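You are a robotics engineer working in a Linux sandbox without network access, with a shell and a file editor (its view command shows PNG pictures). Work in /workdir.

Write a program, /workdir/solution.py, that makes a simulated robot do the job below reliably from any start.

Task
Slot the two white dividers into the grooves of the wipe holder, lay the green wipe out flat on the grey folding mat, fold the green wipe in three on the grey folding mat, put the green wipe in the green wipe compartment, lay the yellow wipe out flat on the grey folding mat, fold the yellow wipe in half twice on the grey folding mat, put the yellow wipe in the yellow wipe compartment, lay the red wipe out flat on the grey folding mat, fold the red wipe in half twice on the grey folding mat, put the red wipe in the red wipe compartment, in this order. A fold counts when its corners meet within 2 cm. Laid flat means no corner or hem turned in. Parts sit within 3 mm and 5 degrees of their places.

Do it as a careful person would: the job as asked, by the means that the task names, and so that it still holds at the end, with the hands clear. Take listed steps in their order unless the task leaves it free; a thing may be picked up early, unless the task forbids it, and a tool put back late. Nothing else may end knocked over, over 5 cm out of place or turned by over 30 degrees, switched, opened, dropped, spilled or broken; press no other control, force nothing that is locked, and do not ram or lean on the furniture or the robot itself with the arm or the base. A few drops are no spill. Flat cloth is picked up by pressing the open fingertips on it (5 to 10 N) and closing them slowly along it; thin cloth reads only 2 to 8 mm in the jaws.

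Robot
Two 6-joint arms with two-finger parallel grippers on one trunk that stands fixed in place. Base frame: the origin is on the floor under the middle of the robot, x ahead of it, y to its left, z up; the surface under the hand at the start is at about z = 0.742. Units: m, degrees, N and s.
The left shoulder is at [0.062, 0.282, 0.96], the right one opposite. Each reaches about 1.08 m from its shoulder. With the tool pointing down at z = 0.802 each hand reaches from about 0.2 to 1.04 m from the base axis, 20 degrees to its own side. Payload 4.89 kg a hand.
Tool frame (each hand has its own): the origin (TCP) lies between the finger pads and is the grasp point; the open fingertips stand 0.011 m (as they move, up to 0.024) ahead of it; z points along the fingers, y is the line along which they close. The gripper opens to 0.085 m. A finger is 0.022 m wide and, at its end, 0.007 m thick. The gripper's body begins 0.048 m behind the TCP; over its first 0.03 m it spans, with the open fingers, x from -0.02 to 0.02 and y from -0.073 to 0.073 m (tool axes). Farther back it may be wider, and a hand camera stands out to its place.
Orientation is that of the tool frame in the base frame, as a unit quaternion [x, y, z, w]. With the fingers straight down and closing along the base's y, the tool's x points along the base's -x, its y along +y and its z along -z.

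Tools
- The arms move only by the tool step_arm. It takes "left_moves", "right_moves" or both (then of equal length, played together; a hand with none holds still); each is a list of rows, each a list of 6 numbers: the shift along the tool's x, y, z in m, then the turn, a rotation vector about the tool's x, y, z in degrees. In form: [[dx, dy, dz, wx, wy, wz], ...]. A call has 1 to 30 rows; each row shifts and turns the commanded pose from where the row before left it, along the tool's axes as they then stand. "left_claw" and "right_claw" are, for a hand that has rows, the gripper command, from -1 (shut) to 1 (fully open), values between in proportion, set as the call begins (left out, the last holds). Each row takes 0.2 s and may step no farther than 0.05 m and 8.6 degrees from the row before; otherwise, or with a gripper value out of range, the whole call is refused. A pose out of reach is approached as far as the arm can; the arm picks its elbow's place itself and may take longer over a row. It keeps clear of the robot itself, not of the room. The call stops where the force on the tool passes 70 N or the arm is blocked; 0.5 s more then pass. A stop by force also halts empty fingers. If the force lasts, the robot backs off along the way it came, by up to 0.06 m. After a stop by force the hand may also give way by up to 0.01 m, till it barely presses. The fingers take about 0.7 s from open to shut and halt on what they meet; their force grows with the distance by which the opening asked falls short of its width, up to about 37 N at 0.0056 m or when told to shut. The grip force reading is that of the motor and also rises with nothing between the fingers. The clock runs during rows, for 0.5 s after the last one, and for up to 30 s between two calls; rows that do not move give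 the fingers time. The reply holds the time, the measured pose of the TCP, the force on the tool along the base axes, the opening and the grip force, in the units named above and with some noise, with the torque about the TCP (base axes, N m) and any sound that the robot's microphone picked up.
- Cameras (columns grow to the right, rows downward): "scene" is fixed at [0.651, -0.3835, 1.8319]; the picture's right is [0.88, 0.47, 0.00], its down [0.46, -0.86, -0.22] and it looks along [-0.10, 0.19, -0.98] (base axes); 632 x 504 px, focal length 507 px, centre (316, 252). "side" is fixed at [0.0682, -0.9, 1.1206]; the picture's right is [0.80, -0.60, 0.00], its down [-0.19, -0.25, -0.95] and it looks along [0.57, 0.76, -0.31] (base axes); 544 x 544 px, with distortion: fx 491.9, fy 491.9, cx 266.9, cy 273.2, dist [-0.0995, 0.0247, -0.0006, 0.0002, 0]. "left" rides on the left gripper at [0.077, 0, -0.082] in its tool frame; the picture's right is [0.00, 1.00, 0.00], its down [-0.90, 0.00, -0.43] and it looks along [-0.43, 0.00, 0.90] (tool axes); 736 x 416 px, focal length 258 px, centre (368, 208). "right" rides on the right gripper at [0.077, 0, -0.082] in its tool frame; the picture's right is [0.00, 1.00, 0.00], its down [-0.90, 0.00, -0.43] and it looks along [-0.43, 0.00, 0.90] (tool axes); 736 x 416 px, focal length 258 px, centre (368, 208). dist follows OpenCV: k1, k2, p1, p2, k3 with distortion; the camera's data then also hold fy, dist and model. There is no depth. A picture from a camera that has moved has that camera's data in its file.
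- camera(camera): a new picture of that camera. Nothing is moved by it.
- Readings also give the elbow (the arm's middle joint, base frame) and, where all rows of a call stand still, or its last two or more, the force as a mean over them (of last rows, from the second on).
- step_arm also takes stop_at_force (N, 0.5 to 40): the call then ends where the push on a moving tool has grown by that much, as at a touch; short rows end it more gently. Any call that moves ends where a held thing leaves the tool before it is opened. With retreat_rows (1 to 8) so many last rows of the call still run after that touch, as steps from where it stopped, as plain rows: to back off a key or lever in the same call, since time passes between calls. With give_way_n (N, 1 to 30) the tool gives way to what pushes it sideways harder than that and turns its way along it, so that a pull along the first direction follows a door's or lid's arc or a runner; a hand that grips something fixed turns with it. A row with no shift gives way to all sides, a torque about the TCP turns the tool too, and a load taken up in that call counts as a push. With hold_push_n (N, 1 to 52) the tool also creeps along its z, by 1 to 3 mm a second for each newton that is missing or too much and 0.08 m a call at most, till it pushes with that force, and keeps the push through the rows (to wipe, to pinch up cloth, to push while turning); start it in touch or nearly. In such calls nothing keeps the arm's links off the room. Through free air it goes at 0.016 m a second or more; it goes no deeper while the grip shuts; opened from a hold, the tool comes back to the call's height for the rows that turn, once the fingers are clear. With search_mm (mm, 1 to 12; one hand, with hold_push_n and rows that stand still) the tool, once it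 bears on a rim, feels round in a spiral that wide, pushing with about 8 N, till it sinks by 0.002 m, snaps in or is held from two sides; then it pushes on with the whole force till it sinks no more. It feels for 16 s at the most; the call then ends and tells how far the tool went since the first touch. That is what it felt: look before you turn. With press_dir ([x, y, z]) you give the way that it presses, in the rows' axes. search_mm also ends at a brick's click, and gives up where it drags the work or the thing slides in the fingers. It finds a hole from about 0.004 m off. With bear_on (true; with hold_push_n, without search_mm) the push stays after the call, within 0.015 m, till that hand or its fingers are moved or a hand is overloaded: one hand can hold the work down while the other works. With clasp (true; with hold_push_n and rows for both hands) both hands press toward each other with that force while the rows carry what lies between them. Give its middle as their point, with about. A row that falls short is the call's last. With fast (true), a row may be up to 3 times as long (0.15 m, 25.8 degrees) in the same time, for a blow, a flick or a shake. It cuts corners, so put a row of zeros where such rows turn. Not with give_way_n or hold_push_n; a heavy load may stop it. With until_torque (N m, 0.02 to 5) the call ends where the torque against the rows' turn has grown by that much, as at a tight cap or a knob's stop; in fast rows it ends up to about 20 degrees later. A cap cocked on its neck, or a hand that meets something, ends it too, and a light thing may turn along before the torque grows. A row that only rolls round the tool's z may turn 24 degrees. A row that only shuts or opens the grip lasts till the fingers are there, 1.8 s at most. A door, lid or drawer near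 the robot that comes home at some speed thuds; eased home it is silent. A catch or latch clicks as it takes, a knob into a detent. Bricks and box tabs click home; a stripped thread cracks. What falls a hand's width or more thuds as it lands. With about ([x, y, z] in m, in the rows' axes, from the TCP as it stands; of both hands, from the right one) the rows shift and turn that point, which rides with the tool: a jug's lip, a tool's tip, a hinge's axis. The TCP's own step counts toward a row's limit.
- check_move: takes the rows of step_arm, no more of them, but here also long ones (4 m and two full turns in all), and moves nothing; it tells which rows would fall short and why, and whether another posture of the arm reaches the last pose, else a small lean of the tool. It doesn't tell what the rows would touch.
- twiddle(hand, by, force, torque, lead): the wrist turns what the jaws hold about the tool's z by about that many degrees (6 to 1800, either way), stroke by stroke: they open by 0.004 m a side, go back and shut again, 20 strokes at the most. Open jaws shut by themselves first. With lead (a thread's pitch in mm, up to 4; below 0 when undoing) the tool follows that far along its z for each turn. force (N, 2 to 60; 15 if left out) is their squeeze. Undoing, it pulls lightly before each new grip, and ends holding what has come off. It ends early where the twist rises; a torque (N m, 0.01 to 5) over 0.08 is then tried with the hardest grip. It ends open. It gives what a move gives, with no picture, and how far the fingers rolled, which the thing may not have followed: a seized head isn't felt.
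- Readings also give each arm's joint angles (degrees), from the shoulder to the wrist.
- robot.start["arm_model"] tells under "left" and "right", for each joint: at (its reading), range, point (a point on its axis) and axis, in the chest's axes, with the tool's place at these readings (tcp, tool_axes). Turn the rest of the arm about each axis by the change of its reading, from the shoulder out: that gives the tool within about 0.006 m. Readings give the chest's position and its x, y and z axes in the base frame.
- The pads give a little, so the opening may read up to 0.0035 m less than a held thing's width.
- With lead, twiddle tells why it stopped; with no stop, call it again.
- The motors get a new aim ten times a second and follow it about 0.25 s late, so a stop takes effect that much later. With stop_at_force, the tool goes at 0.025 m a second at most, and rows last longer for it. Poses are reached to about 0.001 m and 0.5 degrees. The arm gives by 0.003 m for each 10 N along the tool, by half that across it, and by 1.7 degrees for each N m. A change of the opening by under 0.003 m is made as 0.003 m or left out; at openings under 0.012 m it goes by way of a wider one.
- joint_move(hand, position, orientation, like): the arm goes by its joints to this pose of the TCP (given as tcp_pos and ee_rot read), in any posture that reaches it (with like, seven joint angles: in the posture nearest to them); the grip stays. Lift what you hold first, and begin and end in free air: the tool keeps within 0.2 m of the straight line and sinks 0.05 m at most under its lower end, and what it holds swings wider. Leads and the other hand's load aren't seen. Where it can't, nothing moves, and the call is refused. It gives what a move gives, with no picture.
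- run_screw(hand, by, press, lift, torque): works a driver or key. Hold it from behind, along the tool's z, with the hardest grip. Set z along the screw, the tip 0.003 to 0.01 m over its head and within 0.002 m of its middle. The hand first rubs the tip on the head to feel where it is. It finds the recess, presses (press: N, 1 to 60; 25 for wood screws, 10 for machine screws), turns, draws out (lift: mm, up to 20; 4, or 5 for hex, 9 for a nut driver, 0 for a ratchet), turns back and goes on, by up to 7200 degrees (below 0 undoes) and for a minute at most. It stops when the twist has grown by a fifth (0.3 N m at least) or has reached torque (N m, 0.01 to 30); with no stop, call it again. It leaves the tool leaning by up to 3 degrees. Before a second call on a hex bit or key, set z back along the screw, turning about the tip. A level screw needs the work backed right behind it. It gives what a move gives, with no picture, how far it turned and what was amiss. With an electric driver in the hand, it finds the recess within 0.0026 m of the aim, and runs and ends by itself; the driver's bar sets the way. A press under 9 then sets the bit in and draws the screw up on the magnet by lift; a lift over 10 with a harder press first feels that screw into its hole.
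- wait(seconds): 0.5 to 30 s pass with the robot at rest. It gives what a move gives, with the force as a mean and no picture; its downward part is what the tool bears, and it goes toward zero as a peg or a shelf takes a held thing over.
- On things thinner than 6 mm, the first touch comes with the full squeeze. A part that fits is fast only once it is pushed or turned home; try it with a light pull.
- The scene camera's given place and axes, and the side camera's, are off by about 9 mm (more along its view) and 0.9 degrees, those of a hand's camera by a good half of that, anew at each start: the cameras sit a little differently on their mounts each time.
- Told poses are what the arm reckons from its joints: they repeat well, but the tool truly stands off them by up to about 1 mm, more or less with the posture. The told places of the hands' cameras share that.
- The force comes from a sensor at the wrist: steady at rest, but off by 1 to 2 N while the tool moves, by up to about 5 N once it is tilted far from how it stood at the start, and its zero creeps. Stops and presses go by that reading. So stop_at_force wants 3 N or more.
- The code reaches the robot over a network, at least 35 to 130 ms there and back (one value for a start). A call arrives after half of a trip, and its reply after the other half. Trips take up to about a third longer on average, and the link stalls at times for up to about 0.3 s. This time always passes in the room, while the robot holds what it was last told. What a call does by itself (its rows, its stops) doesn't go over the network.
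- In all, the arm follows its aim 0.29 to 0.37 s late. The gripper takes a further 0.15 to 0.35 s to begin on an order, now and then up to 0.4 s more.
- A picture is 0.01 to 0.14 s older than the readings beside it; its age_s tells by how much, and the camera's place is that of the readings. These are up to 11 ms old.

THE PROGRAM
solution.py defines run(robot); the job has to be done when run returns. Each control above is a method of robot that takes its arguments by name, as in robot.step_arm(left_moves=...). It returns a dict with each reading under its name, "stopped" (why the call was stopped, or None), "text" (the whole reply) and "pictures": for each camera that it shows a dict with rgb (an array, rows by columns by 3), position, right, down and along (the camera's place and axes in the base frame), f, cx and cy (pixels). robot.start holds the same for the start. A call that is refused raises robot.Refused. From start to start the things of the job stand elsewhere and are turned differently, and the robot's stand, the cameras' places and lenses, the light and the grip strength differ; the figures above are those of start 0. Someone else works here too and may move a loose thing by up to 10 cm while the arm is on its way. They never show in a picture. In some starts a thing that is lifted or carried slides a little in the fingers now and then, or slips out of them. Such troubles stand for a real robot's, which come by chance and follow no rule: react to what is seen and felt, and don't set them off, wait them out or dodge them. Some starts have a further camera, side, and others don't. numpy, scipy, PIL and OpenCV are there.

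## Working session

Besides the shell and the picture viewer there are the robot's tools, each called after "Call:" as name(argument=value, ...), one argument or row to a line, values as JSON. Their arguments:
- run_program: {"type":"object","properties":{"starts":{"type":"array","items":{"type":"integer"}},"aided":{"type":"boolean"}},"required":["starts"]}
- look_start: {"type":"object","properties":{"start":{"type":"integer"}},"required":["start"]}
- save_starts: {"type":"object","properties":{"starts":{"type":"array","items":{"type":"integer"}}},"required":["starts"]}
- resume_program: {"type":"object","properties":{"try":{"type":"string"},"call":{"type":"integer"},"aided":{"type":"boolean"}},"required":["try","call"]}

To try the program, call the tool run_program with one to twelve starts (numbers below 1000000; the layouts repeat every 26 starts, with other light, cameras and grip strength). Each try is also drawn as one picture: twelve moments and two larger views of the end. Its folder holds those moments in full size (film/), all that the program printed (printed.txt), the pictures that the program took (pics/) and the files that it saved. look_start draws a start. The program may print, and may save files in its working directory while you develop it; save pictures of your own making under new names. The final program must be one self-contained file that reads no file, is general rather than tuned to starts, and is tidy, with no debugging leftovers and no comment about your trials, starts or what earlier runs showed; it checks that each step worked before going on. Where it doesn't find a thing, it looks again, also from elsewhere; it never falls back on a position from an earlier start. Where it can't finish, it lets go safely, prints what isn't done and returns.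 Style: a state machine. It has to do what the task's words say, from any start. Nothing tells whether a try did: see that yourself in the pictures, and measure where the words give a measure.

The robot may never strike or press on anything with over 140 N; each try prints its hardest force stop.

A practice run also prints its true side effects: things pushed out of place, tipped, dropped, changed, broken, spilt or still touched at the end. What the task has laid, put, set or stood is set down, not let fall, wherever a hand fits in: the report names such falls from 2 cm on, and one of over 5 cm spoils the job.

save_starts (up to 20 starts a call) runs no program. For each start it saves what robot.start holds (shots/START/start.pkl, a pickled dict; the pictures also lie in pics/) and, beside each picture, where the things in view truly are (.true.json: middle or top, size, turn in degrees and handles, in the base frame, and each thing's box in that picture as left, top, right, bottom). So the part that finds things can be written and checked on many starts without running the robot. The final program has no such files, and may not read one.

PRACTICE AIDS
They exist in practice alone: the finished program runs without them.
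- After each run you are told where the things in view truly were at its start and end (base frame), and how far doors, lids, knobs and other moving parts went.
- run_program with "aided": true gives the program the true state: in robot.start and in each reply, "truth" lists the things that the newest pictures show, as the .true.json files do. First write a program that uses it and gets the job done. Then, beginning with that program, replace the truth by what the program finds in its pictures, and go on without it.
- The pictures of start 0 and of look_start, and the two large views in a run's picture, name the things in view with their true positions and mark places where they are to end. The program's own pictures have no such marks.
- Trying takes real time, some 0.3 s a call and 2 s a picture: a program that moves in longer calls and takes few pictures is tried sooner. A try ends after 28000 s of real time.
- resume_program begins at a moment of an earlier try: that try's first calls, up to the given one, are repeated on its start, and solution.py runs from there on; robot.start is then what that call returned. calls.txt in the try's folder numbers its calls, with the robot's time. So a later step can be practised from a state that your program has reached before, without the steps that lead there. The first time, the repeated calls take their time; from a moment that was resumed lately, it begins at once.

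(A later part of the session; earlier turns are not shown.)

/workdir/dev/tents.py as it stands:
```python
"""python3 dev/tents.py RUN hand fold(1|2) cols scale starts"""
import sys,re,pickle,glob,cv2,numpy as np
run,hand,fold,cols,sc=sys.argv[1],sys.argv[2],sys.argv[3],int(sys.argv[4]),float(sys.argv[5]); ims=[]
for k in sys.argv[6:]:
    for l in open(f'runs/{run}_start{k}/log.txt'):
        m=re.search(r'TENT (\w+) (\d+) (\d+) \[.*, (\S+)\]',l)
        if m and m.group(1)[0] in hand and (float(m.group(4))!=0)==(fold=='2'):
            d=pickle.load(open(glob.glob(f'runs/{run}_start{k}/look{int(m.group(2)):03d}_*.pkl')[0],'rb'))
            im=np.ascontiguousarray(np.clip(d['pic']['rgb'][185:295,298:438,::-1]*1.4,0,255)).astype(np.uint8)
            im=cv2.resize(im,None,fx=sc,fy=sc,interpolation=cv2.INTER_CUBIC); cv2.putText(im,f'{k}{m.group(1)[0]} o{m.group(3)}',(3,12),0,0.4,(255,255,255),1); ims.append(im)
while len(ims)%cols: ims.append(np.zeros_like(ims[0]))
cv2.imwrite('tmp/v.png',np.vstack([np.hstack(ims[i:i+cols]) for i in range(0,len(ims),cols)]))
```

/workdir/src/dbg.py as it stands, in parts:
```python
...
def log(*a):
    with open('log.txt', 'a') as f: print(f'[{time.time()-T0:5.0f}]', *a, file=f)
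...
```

```bash
cd /workdir; S="41 9 27 22 23 15 48 35 5 24 49 1"; python3 dev/stage2.py 093 $S | sed 's/-0\b/0/g'; for k in $S; do echo $k $(grep -hE "TRUE (look[12]|STOWED)|PINCH 0|'R', [23]|FAILED" runs/093_start$k/log.txt | sed -E "s/.*max2d ([0-9]+) 3d ([0-9]+)/\1(\2)/; s/.*'R', [23]., ([0-9.]+)\), .*, ([0-9.]+)\)\]/r\1 l\2/; s/^\[ *[0-9]+\] (PINCH)?//; s/0\.00/./g"); done; python3 dev/tents.py 093 r 2 6 1.3 $S
```

```text
 41 l1 u0,0,2,-2 v0,1,1,-3 | pd u0,0,2,-2 v2,3,3,-7 | l1 u-2,2,2,-2 v0,-2,5,-4
  9 l1 u-4,4,-1,1 v-6,2,2,2 | pd u-10,10,1,-1 v-8,8,-1,0 | hg u-21,8,11,3 v-9,15,-5,-1 | l2 u-17,7,1,9 v-1,11,-4,-7 | SD u-18,8,4,4 v-10,8,0,2
 27 l1 u0,0,0,0 v0,1,1,-1 | pd u-1,1,0,0 v-4,0,9,-4 | hg u-3,3,4,-3 v2,13,3,-17 | l2 u1,3,3,-6 v3,9,4,-15 | SD u1,3,1,-5 v2,6,6,-14
 22 l1 u2,-2,4,-4 v-2,2,2,-2 | pd u0,0,4,-4 v-1,12,1,-11 | hg u-11,-6,19,-2 v-9,7,4,-2 | l2 u-4,-8,17,-6 v-8,7,1,1 | SD u-12,70,-44,-14 v56,10,-136,70
 23 l1 u-4,4,0,0 v-5,1,2,2 | pd u-6,6,2,-2 v-10,3,4,2 | hg u-30,28,4,-2 v12,-9,1,-3 | l2 u-10,24,-3,-11 v6,-4,-2,-1 | SD u6,24,-8,-20 v-11,-10,10,10
 15 l1 u3,-3,4,-4 v-1,0,1,0 | pd u2,-2,6,-6 v-1,3,4,-5 | hg u-9,-7,20,-4 v-19,6,6,6 | l2 u-5,-8,16,-3 v-4,7,-4,1 | SD u-8,-6,20,-6 v-6,4,-2,4
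 35 l1 u2,-2,2,-2 v0,0,0,0 | pd u0,0,6,-6 v2,4,-2,-4 | hg u-4,6,9,-12 v4,-10,-2,7 | l2 u0,6,7,-13 v1,-6,0,6 | SD u2,4,4,-10 v1,-3,0,3
  5 l1 u-4,4,0,0 v0,0,2,-2 | pd u-6,6,0,0 v-4,-1,5,0 | hg u-11,10,7,-5 v0,-2,4,-2 | l2 u-8,8,4,-4 v1,2,-1,-3 | SD u-20,10,10,0 v5,0,-4,-2
 24 l1 u2,-2,2,-2 v0,2,-2,0 | pd u-3,3,4,-4 v-6,-6,8,4 | hg u2,8,-5,-6 v-8,-6,12,0 | l2 u4,10,-6,-9 v-6,-8,9,4 | SD u4,6,2,-10 v-3,-4,5,3
  1 l1 u-2,2,0,0 v-4,0,4,1 | pd u-4,4,2,-2 v-5,8,2,-4 | hg u-7,1,9,-3 v-12,-12,13,10 | l2 u-3,4,5,-6 v-7,-4,5,5 | SD u-2,8,4,-11 v-8,-3,2,8
41 5(10) r.35 l.25 FAILED a hand met something on its way 10(13)
9 11(12) r.48 l.6 27(28) .27 .27 31(31)
27 2(4) r.4 l.44 26(26) .32 .32 22(22)
22 8(10) r.53 l.44 26(26) .92 .97 15(16)
23 11(21) r.25 l.29 35(41) .87 .44 38(41)
15 8(10) r.41 l.43 26(27) .29 .29 29(31)
48
35 5(5) r.4 l.44 22(22) .32 .32 16(16)
5 8(17) r.44 l.23 16(21) .61 .63 32(36)
24 4(5) r.32 l.24 23(25) .36 .36 17(18)
49 FAILED the wipe slipped from the fingers FAILED a hand did not get to its place
1 6(11) r.44 l.4 14(19) .32 .32 22(25)
```

View /workdir/tmp/v.png

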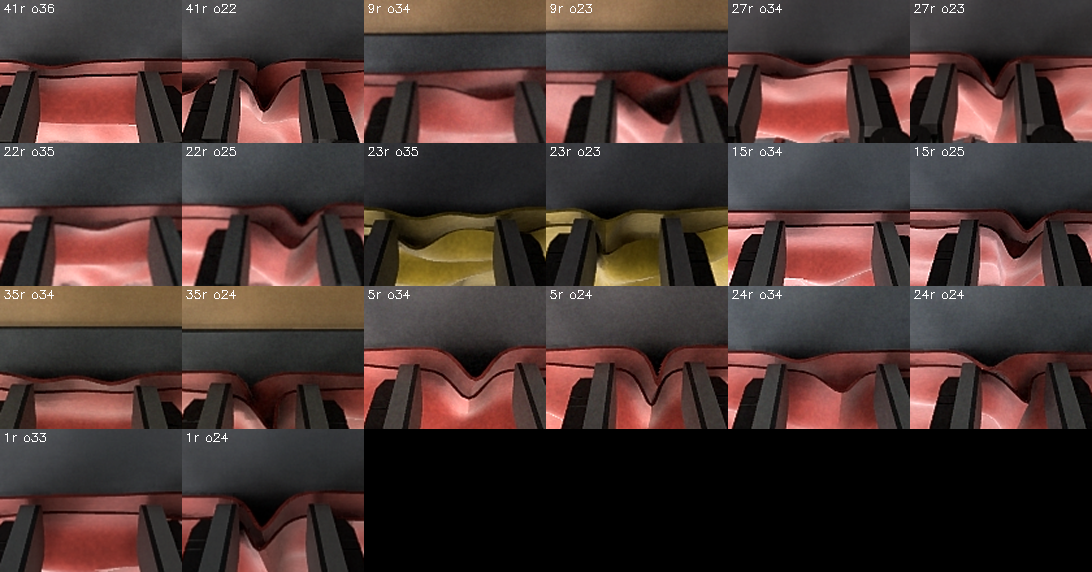

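```bash
cd /workdir; S="41 9 27 22 23 15 35 5 24 1"; python3 dev/tents.py 093 r 1 10 0.9 $S; cp tmp/v.png tmp/a.png; python3 dev/tents.py 093 l 2 10 0.9 $S; python3 -c "
import cv2,numpy as np
a,b=cv2.imread('tmp/a.png'),cv2.imread('tmp/v.png'); cv2.imwrite('tmp/v.png',np.vstack([a[:198],b[:198]]))"; for k in $S; do echo $k $(grep -A14 HEM runs/093_start$k/log.txt | grep -oE "r \[[^]]*\] e[0-9]+ F\[[^]]*\]" | sed 's/.*F//' | tr -d ' ' | head -5); done; grep -B3 "met something" runs/093_start41/log.txt | cut -c9-330
```

```text
41 [-1.0,-0.2,9.3] [0.3,-1.2,8.5] [1.1,0.0,7.5] [2.9,-1.0,11.6]
9 [-6.5,-0.2,9.6] [-3.3,-0.4,6.9] [-0.5,1.4,6.4] [-0.3,1.7,7.3]
27 [-5.0,-3.1,11.3] [-1.4,-1.2,7.8] [3.1,-5.4,10.5] [2.4,-4.9,9.6]
22 [-2.1,0.1,10.1] [0.6,-0.5,8.0] [3.9,4.3,6.7] [2.0,5.5,8.5]
23 [-1.5,0.7,11.3] [0.4,-0.9,7.7] [3.0,-0.8,8.9] [2.4,-2.1,9.5]
15 [-4.5,1.3,11.8] [-1.6,1.4,7.5] [0.1,6.0,7.1] [1.8,6.1,8.7]
35 [-4.6,0.7,10.2] [-2.3,1.0,5.8] [-1.6,-0.1,8.4] [-3.1,3.3,8.9]
5 [-4.1,-0.8,10.3] [-1.3,-0.1,6.1] [2.4,-3.2,8.5] [2.3,-3.7,10.2]
24 [-2.1,-0.6,5.6] [-3.4,-1.6,6.0] [-0.3,-4.0,5.0] [0.4,-4.9,7.1]
1 [-3.0,-0.1,10.2] [-3.2,0.9,7.0] [1.7,4.7,6.3] [0.5,6.5,7.4]
PINCH [('r', 'R', 34, 0.0035), ('l', 'R', -25, 0.0025)]
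TRUE pinched r 0.45 -119,-112,2 -119,132,1 -118,131,5 -109,-107,11 max2d 11 3d 14
  t=227.0 (1.4s, real 5.7) l [0.6073, -0.0923, 0.8195] e287 F[0.3, 1.6, -1.5] o0.0008 r [0.4709, -0.0948, 0.8208] e151 F[1.1, -0.2, -1.7] o0.0032  stopped in row 3 (left hand): the held thing left the tool; the commanded pose is now the measured one 
FAILED a hand met something on its way
```

View /workdir/tmp/v.png

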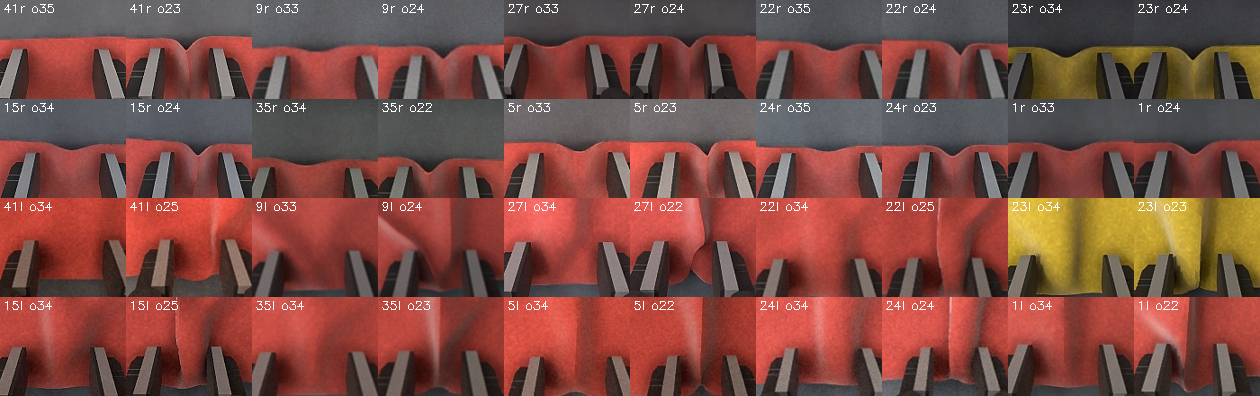

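```bash
cd /workdir; cat > tmp/bal.py <<'E'
import re,sys
for spec in sys.argv[1:]:
    r,k=spec.split(':'); L=open(f'runs/{r}_start{k}/log.txt').read().split('\n')
    i=[n for n,l in enumerate(L) if ' HEM ' in l][0]; out=[]; fy=None
    for l in L[i:]:
        m=re.search(r' r \[[^]]*\] e\d+ F\[(\S+), (\S+), (\S+)\]',l)
        if m: fy=m.group(2)
        m=re.search(r'STAGE r o(\d+) F(\S+) T(\S+) l o\d+ F(\S+) T(\S+)',l)
        if m: out.append(f'F{m.group(2)} y{fy} T{m.group(3)[:5]}|{m.group(5)}')
        if 'PINCH' in l: break
    m=[re.search(r'max2d (\d+)',l) for l in L[i:] if 'TRUE look2' in l]
    print(spec.ljust(7),(m[0].group(1) if m and m[0] else '-').rjust(3),'  '.join(out).replace('0.','.'))
E
python3 tmp/bal.py 092:{35,48,5,41,27,24,9,22,23,15} 093:{1,5,35,24,27,22,15,9,23}
```

```text
092:35    8 F6 y.2 T-.02|-.15  F6 y2.8 T.09|-.03  F6 y3.5 T.10|.04  F7 y3.1 T.11|-.04
092:48   10 F8 y-1.4 T.03|-.15  F8 y-3.8 T-.10|.10  F6 y-2.4 T-.04|.10  F7 y-1.8 T-.03|-.06
092:5    10 F8 y-.5 T-.03|-.06  F12 y-4.2 T-.22|.00  F8 y-4.5 T-.26|.07  F9 y-1.9 T-.11|.03
092:41   17 F6 y-.9 T.03|.04  F6 y3.8 T.23|-.07  F8 y3.8 T.22|.10  F7 y3.1 T.24|-.06
092:27   17 F8 y-.5 T-.02|-.24  F4 y-2.1 T.17|-.42  F7 y-3.8 T.05|-.44  F8 y-3.6 T-.14|-.33
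092:24   17 F6 y-.4 T.24|.10  F5 y2.8 T.36|-.14  F7 y3.4 T.38|-.22  F8 y3.8 T.34|-.01
092:9    23 F6 y-.6 T.15|-.25  F6 y-.4 T.03|-.19  F8 y-3.3 T.18|-.17  F10 y-3.0 T.12|-.39
092:22   23 F8 y.6 T.05|.12  F8 y-3.3 T-.42|.25  F10 y-4.0 T-.30|.22  F12 y-5.1 T-.34|.15
092:23   29 F8 y.4 T-.10|.10  F5 y1.7 T.01|.09  F8 y-1.5 T-.06|.06  F4 y1.7 T-.10|.21
092:15   41 F8 y1.2 T.04|.16  F9 y5.0 T.11|.12  F11 y4.5 T.08|.20  F9 y3.7 T.08|.22
093:1    14 F7 y.9 T-.27|.12  F6 y4.7 T.11|.18  F7 y6.5 T.00|.19  F8 y6.4 T.00|.06
093:5    16 F6 y-.1 T-.17|-.09  F8 y-3.2 T-.26|-.03  F10 y-3.7 T-.25|-.13  F9 y-2.4 T-.08|-.17
093:35   22 F6 y1.0 T-.13|.06  F8 y-.1 T-.19|-.09  F9 y3.3 T.04|-.01  F8 y4.2 T.04|-.05
093:24   23 F6 y-1.6 T-.09|.09  F5 y-4.0 T-.03|-.07  F7 y-4.9 T-.13|-.13  F23 y-4.6 T-.09|-.16
093:27   26 F8 y-1.2 T-.07|-.11  F10 y-5.4 T-.22|-.20  F10 y-4.9 T-.15|-.23  F5 y-3.4 T.05|-.29
093:22   26 F8 y-.5 T-.03|-.00  F7 y4.3 T.27|-.04  F8 y5.5 T.27|-.00  F11 y4.8 T.19|-.06
093:15   26 F8 y1.4 T-.04|.23  F7 y6.0 T.14|-.05  F9 y6.1 T.22|-.03  F9 y3.4 T-.06|.14
093:9    27 F7 y-.4 T.21|-.19  F6 y1.4 T.28|-.05  F7 y1.7 T.32|.01  F8 y3.1 T.24|.06
093:23   35 F8 y-.9 T-.05|.06  F9 y-.8 T-.06|.01  F10 y-2.1 T-.21|.09  F6 y-1.4 T-.26|.12
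```

```bash
cd /workdir; for k in 1 5 35 24 27 22 15 9; do echo $k $(grep -A22 "STATE FOLD" runs/093_start$k/log.txt | head -23 | grep hold_push | grep -oE "F\[[^]]*\]" | sed -E 's/F\[([^,]*), [^,]*, ([^]]*)\]/\1\/\2/' | head -8); done
```

```text
1 -1.2/8.5 -1.7/8.8 0.8/7.2 -1.2/7.4 -0.7/6.4 -1.0/8.0 -0.1/4.4 0.3/8.0
5 -1.5/9.3 -0.8/7.5 -0.6/7.6 -1.5/7.9 -0.8/7.2 1.0/6.9 0.6/6.8 0.8/7.0
35 -1.6/10.4 -1.7/9.2 -0.7/7.4 -1.6/9.0 0.6/6.4 -0.7/6.4 0.7/5.7 -1.8/7.1
24 0.1/8.8 -2.1/8.7 0.6/8.3 -3.7/11.9 0.8/8.1 -0.6/7.4 1.3/6.0 -1.0/7.0
27 -1.2/10.1 -1.5/7.7 -1.8/8.4 0.5/5.3 0.0/7.3 -0.9/7.6 0.0/7.0 -0.1/3.8
22 -0.3/8.4 -0.8/8.2 -0.6/8.9 -0.7/8.7 -1.1/5.8 -2.4/10.9 0.5/3.1 -0.6/5.6
15 -0.8/8.9 -0.7/8.1 -1.8/9.0 0.2/6.3 1.0/6.1 -0.5/7.0 -1.9/9.2 -0.6/7.3
9 -1.3/10.8 -1.2/9.5 -1.9/9.1 -0.1/7.8 -0.9/6.5 -0.1/8.6 0.4/7.0 -1.2/6.9
```

```bash
cd /workdir && wc -l src/*.py && cat src/a_head.py src/dbg.py src/b_motion.py
```

```text
   53 src/a_head.py
  180 src/b_motion.py
  113 src/c_camera.py
  161 src/d_survey.py
   73 src/dbg.py
  110 src/e_cell.py
  164 src/f_dividers.py
  133 src/g_shape.py
  210 src/h_cloth.py
  206 src/i_flat.py
  259 src/j_fold.py
  181 src/k_job.py
 1843 total
"""Slots two dividers into a wipe holder, then flattens, folds and stows three wipes."""
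from collections import Counter
from dataclasses import dataclass, replace
from enum import Enum, auto

import cv2
import numpy as np
from scipy import ndimage
from scipy.optimize import least_squares
from scipy.spatial.transform import Rotation

HANDS = ("left", "right")
SIDE = {"left": 1.0, "right": -1.0}
OTHER = {"left": "right", "right": "left"}
UP = np.array([0.0, 0.0, 1.0])


class StepFailed(Exception):
    """A step did not give the result that it should."""


def unit(v):
    v = np.asarray(v, float)
    return v / max(np.linalg.norm(v), 1e-9)


def dist(a, b):
    return float(np.linalg.norm(np.asarray(a) - np.asarray(b)))


def perp(v):
    return np.array([-v[1], v[0]])


def cross(a, b):
    return a[0] * b[1] - a[1] * b[0]


def heading(v):
    return float(np.degrees(np.arctan2(v[1], v[0])))


def toward(degrees):
    return np.array([np.cos(np.radians(degrees)), np.sin(np.radians(degrees))])


def wrap(degrees, period=360.0):
    return (degrees + period / 2) % period - period / 2


def at(xy, z):
    return np.array([xy[0], xy[1], z], float)


import time, pickle, os, sys, json  #DBG
np.set_printoptions(precision=4, suppress=True, linewidth=200)
T0 = time.time()
def log(*a):
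    with open('log.txt', 'a') as f: print(f'[{time.time()-T0:5.0f}]', *a, file=f)
NCALL = [0]
def dbg_move(arms, part, t_real, t_sim, options):
    L = arms.reading
    for t in L.get('truth') or []:
        if t['name'].endswith('wipe'): TRUTH[t['name']] = t
    s = ' '.join(f"{h[0]} {L[h+'_tcp_pos']} e{1000*dist(L[h+'_tcp_pos'],part[h][-1].pos):.0f} F{L[h+'_force']} o{L[h+'_opening']}" for h in part)
    extra = [l for l in L['text'].split('\n') if not (l.startswith(('t:', 'left_', 'right_', 'chest', 'truth')) or 'joints allow' in l)]
    log(f"  t={L['t']:.1f} ({L['t']-t_sim:.1f}s, real {time.time()-t_real:.1f})", s, options or '', (L['stopped'] or '')[:110], [e[:200] for e in extra if not L['stopped'] or e[:30] not in L['stopped']] or '')
def truth_of(reply, name):
    return [t for t in (reply.get('truth') or []) if t['name'] == name]
def save_img(name, rgb):
    cv2.imwrite(name + '.jpg', np.ascontiguousarray(rgb[..., ::-1]), [cv2.IMWRITE_JPEG_QUALITY, 92])
def save_pkl(name, obj):
    pickle.dump(obj, open(name + '.pkl', 'wb'))
TRUTH = {}
NLOOK = [0]
def dbg_look(cell, view, reply):
    NLOOK[0] += 1
    TRUTH.pop('white divider', None)
    for t in reply.get('truth') or []:
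        if t['name'] == 'white divider': TRUTH.setdefault(t['name'], []).append(t)
        else: TRUTH[t['name']] = t
    pic = dict(view.picture); pic['rgb'] = np.asarray(reply['pictures'][view.name]['rgb'])
    save_pkl(f'look{NLOOK[0]:03d}_{view.name}', {'pic': pic, 'name': view.name, 'error': cell.errors[view.name], 'gains': cell.gains[view.name], 'truth': dict(TRUTH), 'mat': cell.mat and (cell.mat.origin, cell.mat.turn), 'holder': cell.holder and (cell.holder.origin, cell.holder.turn), 't': cell.arms.reading['t']})
    log('look', NLOOK[0], view.name)
def dbg_wipe(cell, colour, tag):
    t = TRUTH.get(colour + ' wipe')
    if t:
        c = np.array(t['own_corners'])
        log('TRUTH', tag, colour, 'open', t['lies_open'], 'top', t['top_z'], 'sides', [round(dist(c[i], c[(i+1) % 4]), 3) for i in range(4)], (c - at(cell.mat.origin, 0.741)).round(3).tolist())
def guarded(f):
    def g(robot):
        try: f(robot)
        except Exception:
            import traceback; log(traceback.format_exc()); print('EXC', traceback.format_exc()[-200:])
    return g
NSNAP = [0]
def snap(robot, hand, crop=True):
    p = np.asarray(robot.camera(camera=hand)['pictures'][hand]['rgb']); NSNAP[0] += 1
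    save_img(f'snap{NSNAP[0]:02d}', p[110:340, 208:528] if crop is True else p[crop] if crop else p)
P = dict(hold=0.018, looks=60, redo=True, push3=15.0, gfar=0.005, glean=45, iron_below=35, first=0.0016, inside=0.0136, roll=34.0, rub=6.0, in_left=0.016, least=0.0034, drag=0.011, scoop=0.010, least4=0.002, lean1=45, snaps=False, ropen=0.045, rpush=7.0, rlast=0.013, rstages=3, film='', gbite=0.037, tents=True)
def start_number():
    try: return int(os.getcwd().split('start')[-1])
    except ValueError: return 0
def dbg_fold(cell, colour, tag):
    t = TRUTH.get(colour + ' wipe')
    if not t: return
    c = 1000 * (np.array(t['own_corners']) - at(cell.mat.origin, 0.741))
    d = c[:, None] - c[None]; d2 = np.linalg.norm(d[..., :2], axis=-1); d3 = np.linalg.norm(d, axis=-1)
    near = (d2 < 45)
    log('TRUE', tag, colour[0], t['lies_open'], ' '.join('%.0f,%.0f,%.0f' % tuple(p) for p in c), 'max2d %.0f 3d %.0f' % (d2[near].max(), d3[near].max()) if near.sum() > 4 else '')
def dbg_hang(cloth, hand, tag):
    tip = cloth.arms.measured(hand).tip
    for t in cloth.arms.reading.get('truth') or []:
        if t['name'].endswith('wipe') and t['name'][:-5] == P.get('colour'):
            log('HANG', tag, ' '.join('%.0f,%.0f,%.0f' % tuple(p) for p in 1000 * (np.array(t['own_corners']) - tip)))
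def dbg_now(cell, colour, tag):
    for t in cell.arms.reading.get('truth') or []:
        if t['name'].endswith('wipe'): TRUTH[t['name']] = t
    dbg_fold(cell, colour, tag)
def dbg_stage(cloth, grips):
    R = cloth.arms.reading
    log('STAGE', ' '.join('%s o%.0f F%.0f T%.2f' % (h[0], 1000 * R[h + '_opening'], R[h + '_force'][2], np.array(R[h + '_torque'])[:2] @ toward(g.yaw)) for h, g in grips.items()))
    for h, g in grips.items():
        if P.get('tents') and isinstance(g, Ridge) and 0.020 < R[h + '_opening'] < 0.039:
            v = cloth.cell.look(h); log('TENT', h, NLOOK[0], round(1000 * R[h + '_opening']), json.dumps([*np.round(g.middle, 4), round(g.yaw, 1), g.lean]))
        if h[0] in P['film']: snap(cloth.cell.robot, h, (slice(190, 300), slice(288, 448)))

# ---------------------------------------------------------------- arms

FULL_OPENING = 0.085
TIP = 0.024                 # fingertips ahead of the TCP with the jaws nearly shut
FINGER = 0.007              # thickness of a fingertip
TOOL_LENGTH = 0.242         # wrist centre to TCP
WRIST_LINK = 0.100
WRIST_OFFSET = 0.134        # wrist centre beside the plane of the arm
ARM_SPAN = 0.812            # upper arm and forearm, almost stretched


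@dataclass(frozen=True)
class Pose:
    """A TCP pose. The hand camera faces along `yaw`; `lean` is the horizontal
    direction in which the fingers point, its length their angle from the vertical."""
    pos: np.ndarray
    yaw: float = 0.0
    lean: tuple = (0.0, 0.0)

    @property
    def axes(self):
        tilt = Rotation.from_rotvec([self.lean[1], -self.lean[0], 0.0], degrees=True)
        turn = Rotation.from_euler("z", self.yaw, degrees=True)
        return (tilt * turn).as_matrix() @ np.diag([-1.0, 1.0, -1.0])

    @property
    def tip(self):
        return self.pos + TIP * self.axes[:, 2]

    @staticmethod
    def with_tip(tip, yaw=0.0, lean=(0.0, 0.0)):
        pose = Pose(np.asarray(tip, float), yaw, tuple(lean))
        return pose.shifted(-TIP * pose.axes[:, 2])

    @staticmethod
    def from_axes(pos, axes, near_yaw):
        z = axes[:, 2]
        lean = unit(z[:2]) * np.degrees(np.arccos(np.clip(-z[2], -1, 1)))
        turn = Pose(pos, 0.0, lean).axes.T @ axes
        yaw = -np.degrees(np.arctan2(turn[1, 0], turn[0, 0]))
        return Pose(np.array(pos, float), near_yaw + wrap(yaw - near_yaw), tuple(lean))

    def shifted(self, by):
        return replace(self, pos=self.pos + np.asarray(by, float))

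    def raised(self, by):
        return self.shifted(by * UP)

    def at_height(self, z):
        return replace(self, pos=at(self.pos, z))

    def blend(self, other, t):
        lean = (1 - t) * np.asarray(self.lean) + t * np.asarray(other.lean)
        return Pose((1 - t) * self.pos + t * other.pos, (1 - t) * self.yaw + t * other.yaw, tuple(lean))

    def angle_to(self, other):
        return float(np.hypot(self.yaw - other.yaw, dist(self.lean, other.lean)))


def eased(poses, rows):
    if rows == 1:
        return poses
    table = np.array([[*p.pos, p.yaw, *p.lean] for p in poses])
    table = np.pad(table, ((rows - 1, rows - 1), (0, 0)), mode="edge")
    means = np.lib.stride_tricks.sliding_window_view(table, rows, axis=0).mean(axis=-1)
    return [Pose(m[:3], m[3], tuple(m[4:])) for m in means]


def claw_for(opening):
    return float(np.clip(2 * opening / FULL_OPENING - 1, -1, 1))


class Arms:
    """Turns paths of poses into step_arm calls and keeps track of the commanded poses."""

    def __init__(self, robot):
        self.robot = robot
        self.reading = robot.start
        chest = np.array(robot.start["chest position"])
        self.shoulder = {h: chest + robot.start["arm_model"][h]["point"][0] for h in HANDS}
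        self.aim = {h: self.measured(h) for h in HANDS}

    def measured(self, hand):
        axes = Rotation.from_quat(self.reading[hand + "_ee_rot"]).as_matrix()
        joints = self.reading[hand + "_joint angles"]
        return Pose.from_axes(self.reading[hand + "_tcp_pos"], axes, SIDE[hand] * (joints[-1] - joints[0]))

    def opening(self, hand):
        return self.reading[hand + "_opening"]

    def force(self, hand):
        return np.array(self.reading.get(hand + "_mean force", self.reading[hand + "_force"]))

    def links(self, hand, pose):
        """The wrist centre, the end of the forearm and the heading of the arm's plane."""
        z = pose.axes[:, 2]
        centre = pose.pos - TOOL_LENGTH * z
        out = (centre - self.shoulder[hand])[:2]
        offset = np.degrees(np.arcsin(min(1.0, WRIST_OFFSET / np.linalg.norm(out))))
        azimuth = heading(out) + SIDE[hand] * offset
        normal = at(perp(toward(azimuth)), 0.0)
        forearm_end = centre - WRIST_LINK * unit(np.cross(z, normal)) + SIDE[hand] * WRIST_OFFSET * normal
        return centre, forearm_end, azimuth

    def spare_reach(self, hand, pose):
        """How far the pose is inside the arm's reach (m); below zero it is out of reach."""
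        _, forearm_end, azimuth = self.links(hand, pose)
        span = dist(forearm_end, self.shoulder[hand])
        return min(ARM_SPAN - span, span - 0.17, (165.0 - abs(pose.yaw - azimuth)) / 100)

    def within_reach(self, hand, pose, level=False, spare=0.012):
        """The pose, leaned outward about the fingertips as far as the reach asks for.
        With `level` it leans only about the closing line, so both fingertips stay equally high."""
        out = unit((pose.pos - self.shoulder[hand])[:2])
        if level:
            out = toward(pose.yaw) * np.sign(out @ toward(pose.yaw))
        tries = [Pose.with_tip(pose.tip, pose.yaw, np.asarray(pose.lean) + angle * out) for angle in range(0, 46, 3)]
        fitting = [p for p in tries if self.spare_reach(hand, p) >= spare]
        return fitting[0] if fitting else max(tries, key=lambda p: self.spare_reach(hand, p))

    def move(self, paths, step=0.048, opening=None, rest=0, ease=1, **options):
        """Leads one or both hands through their poses; returns why it was stopped, or None.
        `ease` spreads each change of speed over so many rows, which keeps a hanging cloth from swinging."""
        paths = {h: [p] if isinstance(p, Pose) else list(p) for h, p in paths.items()}
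        turn_step = 24.0 if options.get("fast") else 8.3
        poses = {h: [self.aim[h]] for h in paths}
        for goals in zip(*paths.values()):
            legs = [(h, poses[h][-1], goal) for h, goal in zip(paths, goals)]
            count = max(max(dist(a.pos, b.pos) / step, a.angle_to(b) / turn_step) for _, a, b in legs)
            count = max(1, int(np.ceil(count)))
            for h, a, b in legs:
                poses[h] += [a.blend(b, k / count) for k in range(1, count + 1)]
        for h in paths:
            poses[h] = eased(poses[h], ease) + [poses[h][-1]] * rest
        total = len(next(iter(poses.values()))) - 1
        for first in range(0, total, 30):
            part = {h: poses[h][first:first + 31] for h in paths}
            call = {h + "_moves": [self._row(a, b) for a, b in zip(p, p[1:])] for h, p in part.items()}
            if opening is not None:
                call.update({h + "_claw": claw_for(opening) for h in paths})
            t_real, t_sim = time.time(), self.reading["t"]  #DBG
            self.reading = self.robot.step_arm(**call, **options)
            dbg_move(self, part, t_real, t_sim, options)  #DBG
            for h in paths:
                self._track(h, part[h][-1], pressing=bool(options.keys() & {"hold_push_n", "stop_at_force"}))
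            if self.reading["stopped"]:
                return self.reading["stopped"]
        return None

    def would_meet(self, goals):
        """Whether the arms would be in each other's way with the hands at these poses."""
        over = {h: self.within_reach(h, goal.raised(0.1)) for h, goal in goals.items()}
        paths = {h: [self.aim[h].blend(over[h], t) for t in (0.0, 0.25, 0.5, 0.75, 1.0)] + [goals[h]] for h in goals}
        t0 = time.time()  #DBG
        reply = self.robot.check_move(**{h + "_moves": [self._row(a, b) for a, b in zip(p, p[1:])] for h, p in paths.items()})
        log('CHECK', round(time.time() - t0, 1), list(reply), reply['text'][:400])  #DBG
        return "other arm" in reply["text"]

    def grip(self, hands, opening, rest=0, **options):
        return self.move({h: self.aim[h] for h in hands}, opening=opening, rest=rest, **options)

    def wait(self, seconds):
        self.reading = self.robot.wait(seconds=seconds)

    def _track(self, hand, wanted, pressing):
        """Where the arm did not get to its aim, the robot goes on from where the tool stands."""
        actual = self.measured(hand)
        if pressing:
            along = actual.axes[:, 2]
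            actual = actual.shifted(0.0003 * max(0.0, -self.force(hand) @ along) * along)
        arrived = dist(actual.pos, wanted.pos) < 0.0012 and actual.angle_to(wanted) < 0.7
        self.aim[hand] = wanted if arrived else actual

    @staticmethod
    def _row(a, b):
        shift = a.axes.T @ (b.pos - a.pos)
        turn = Rotation.from_matrix(a.axes.T @ b.axes).as_rotvec(degrees=True)
        return [round(float(v), 6) for v in (*shift, *turn)]
```

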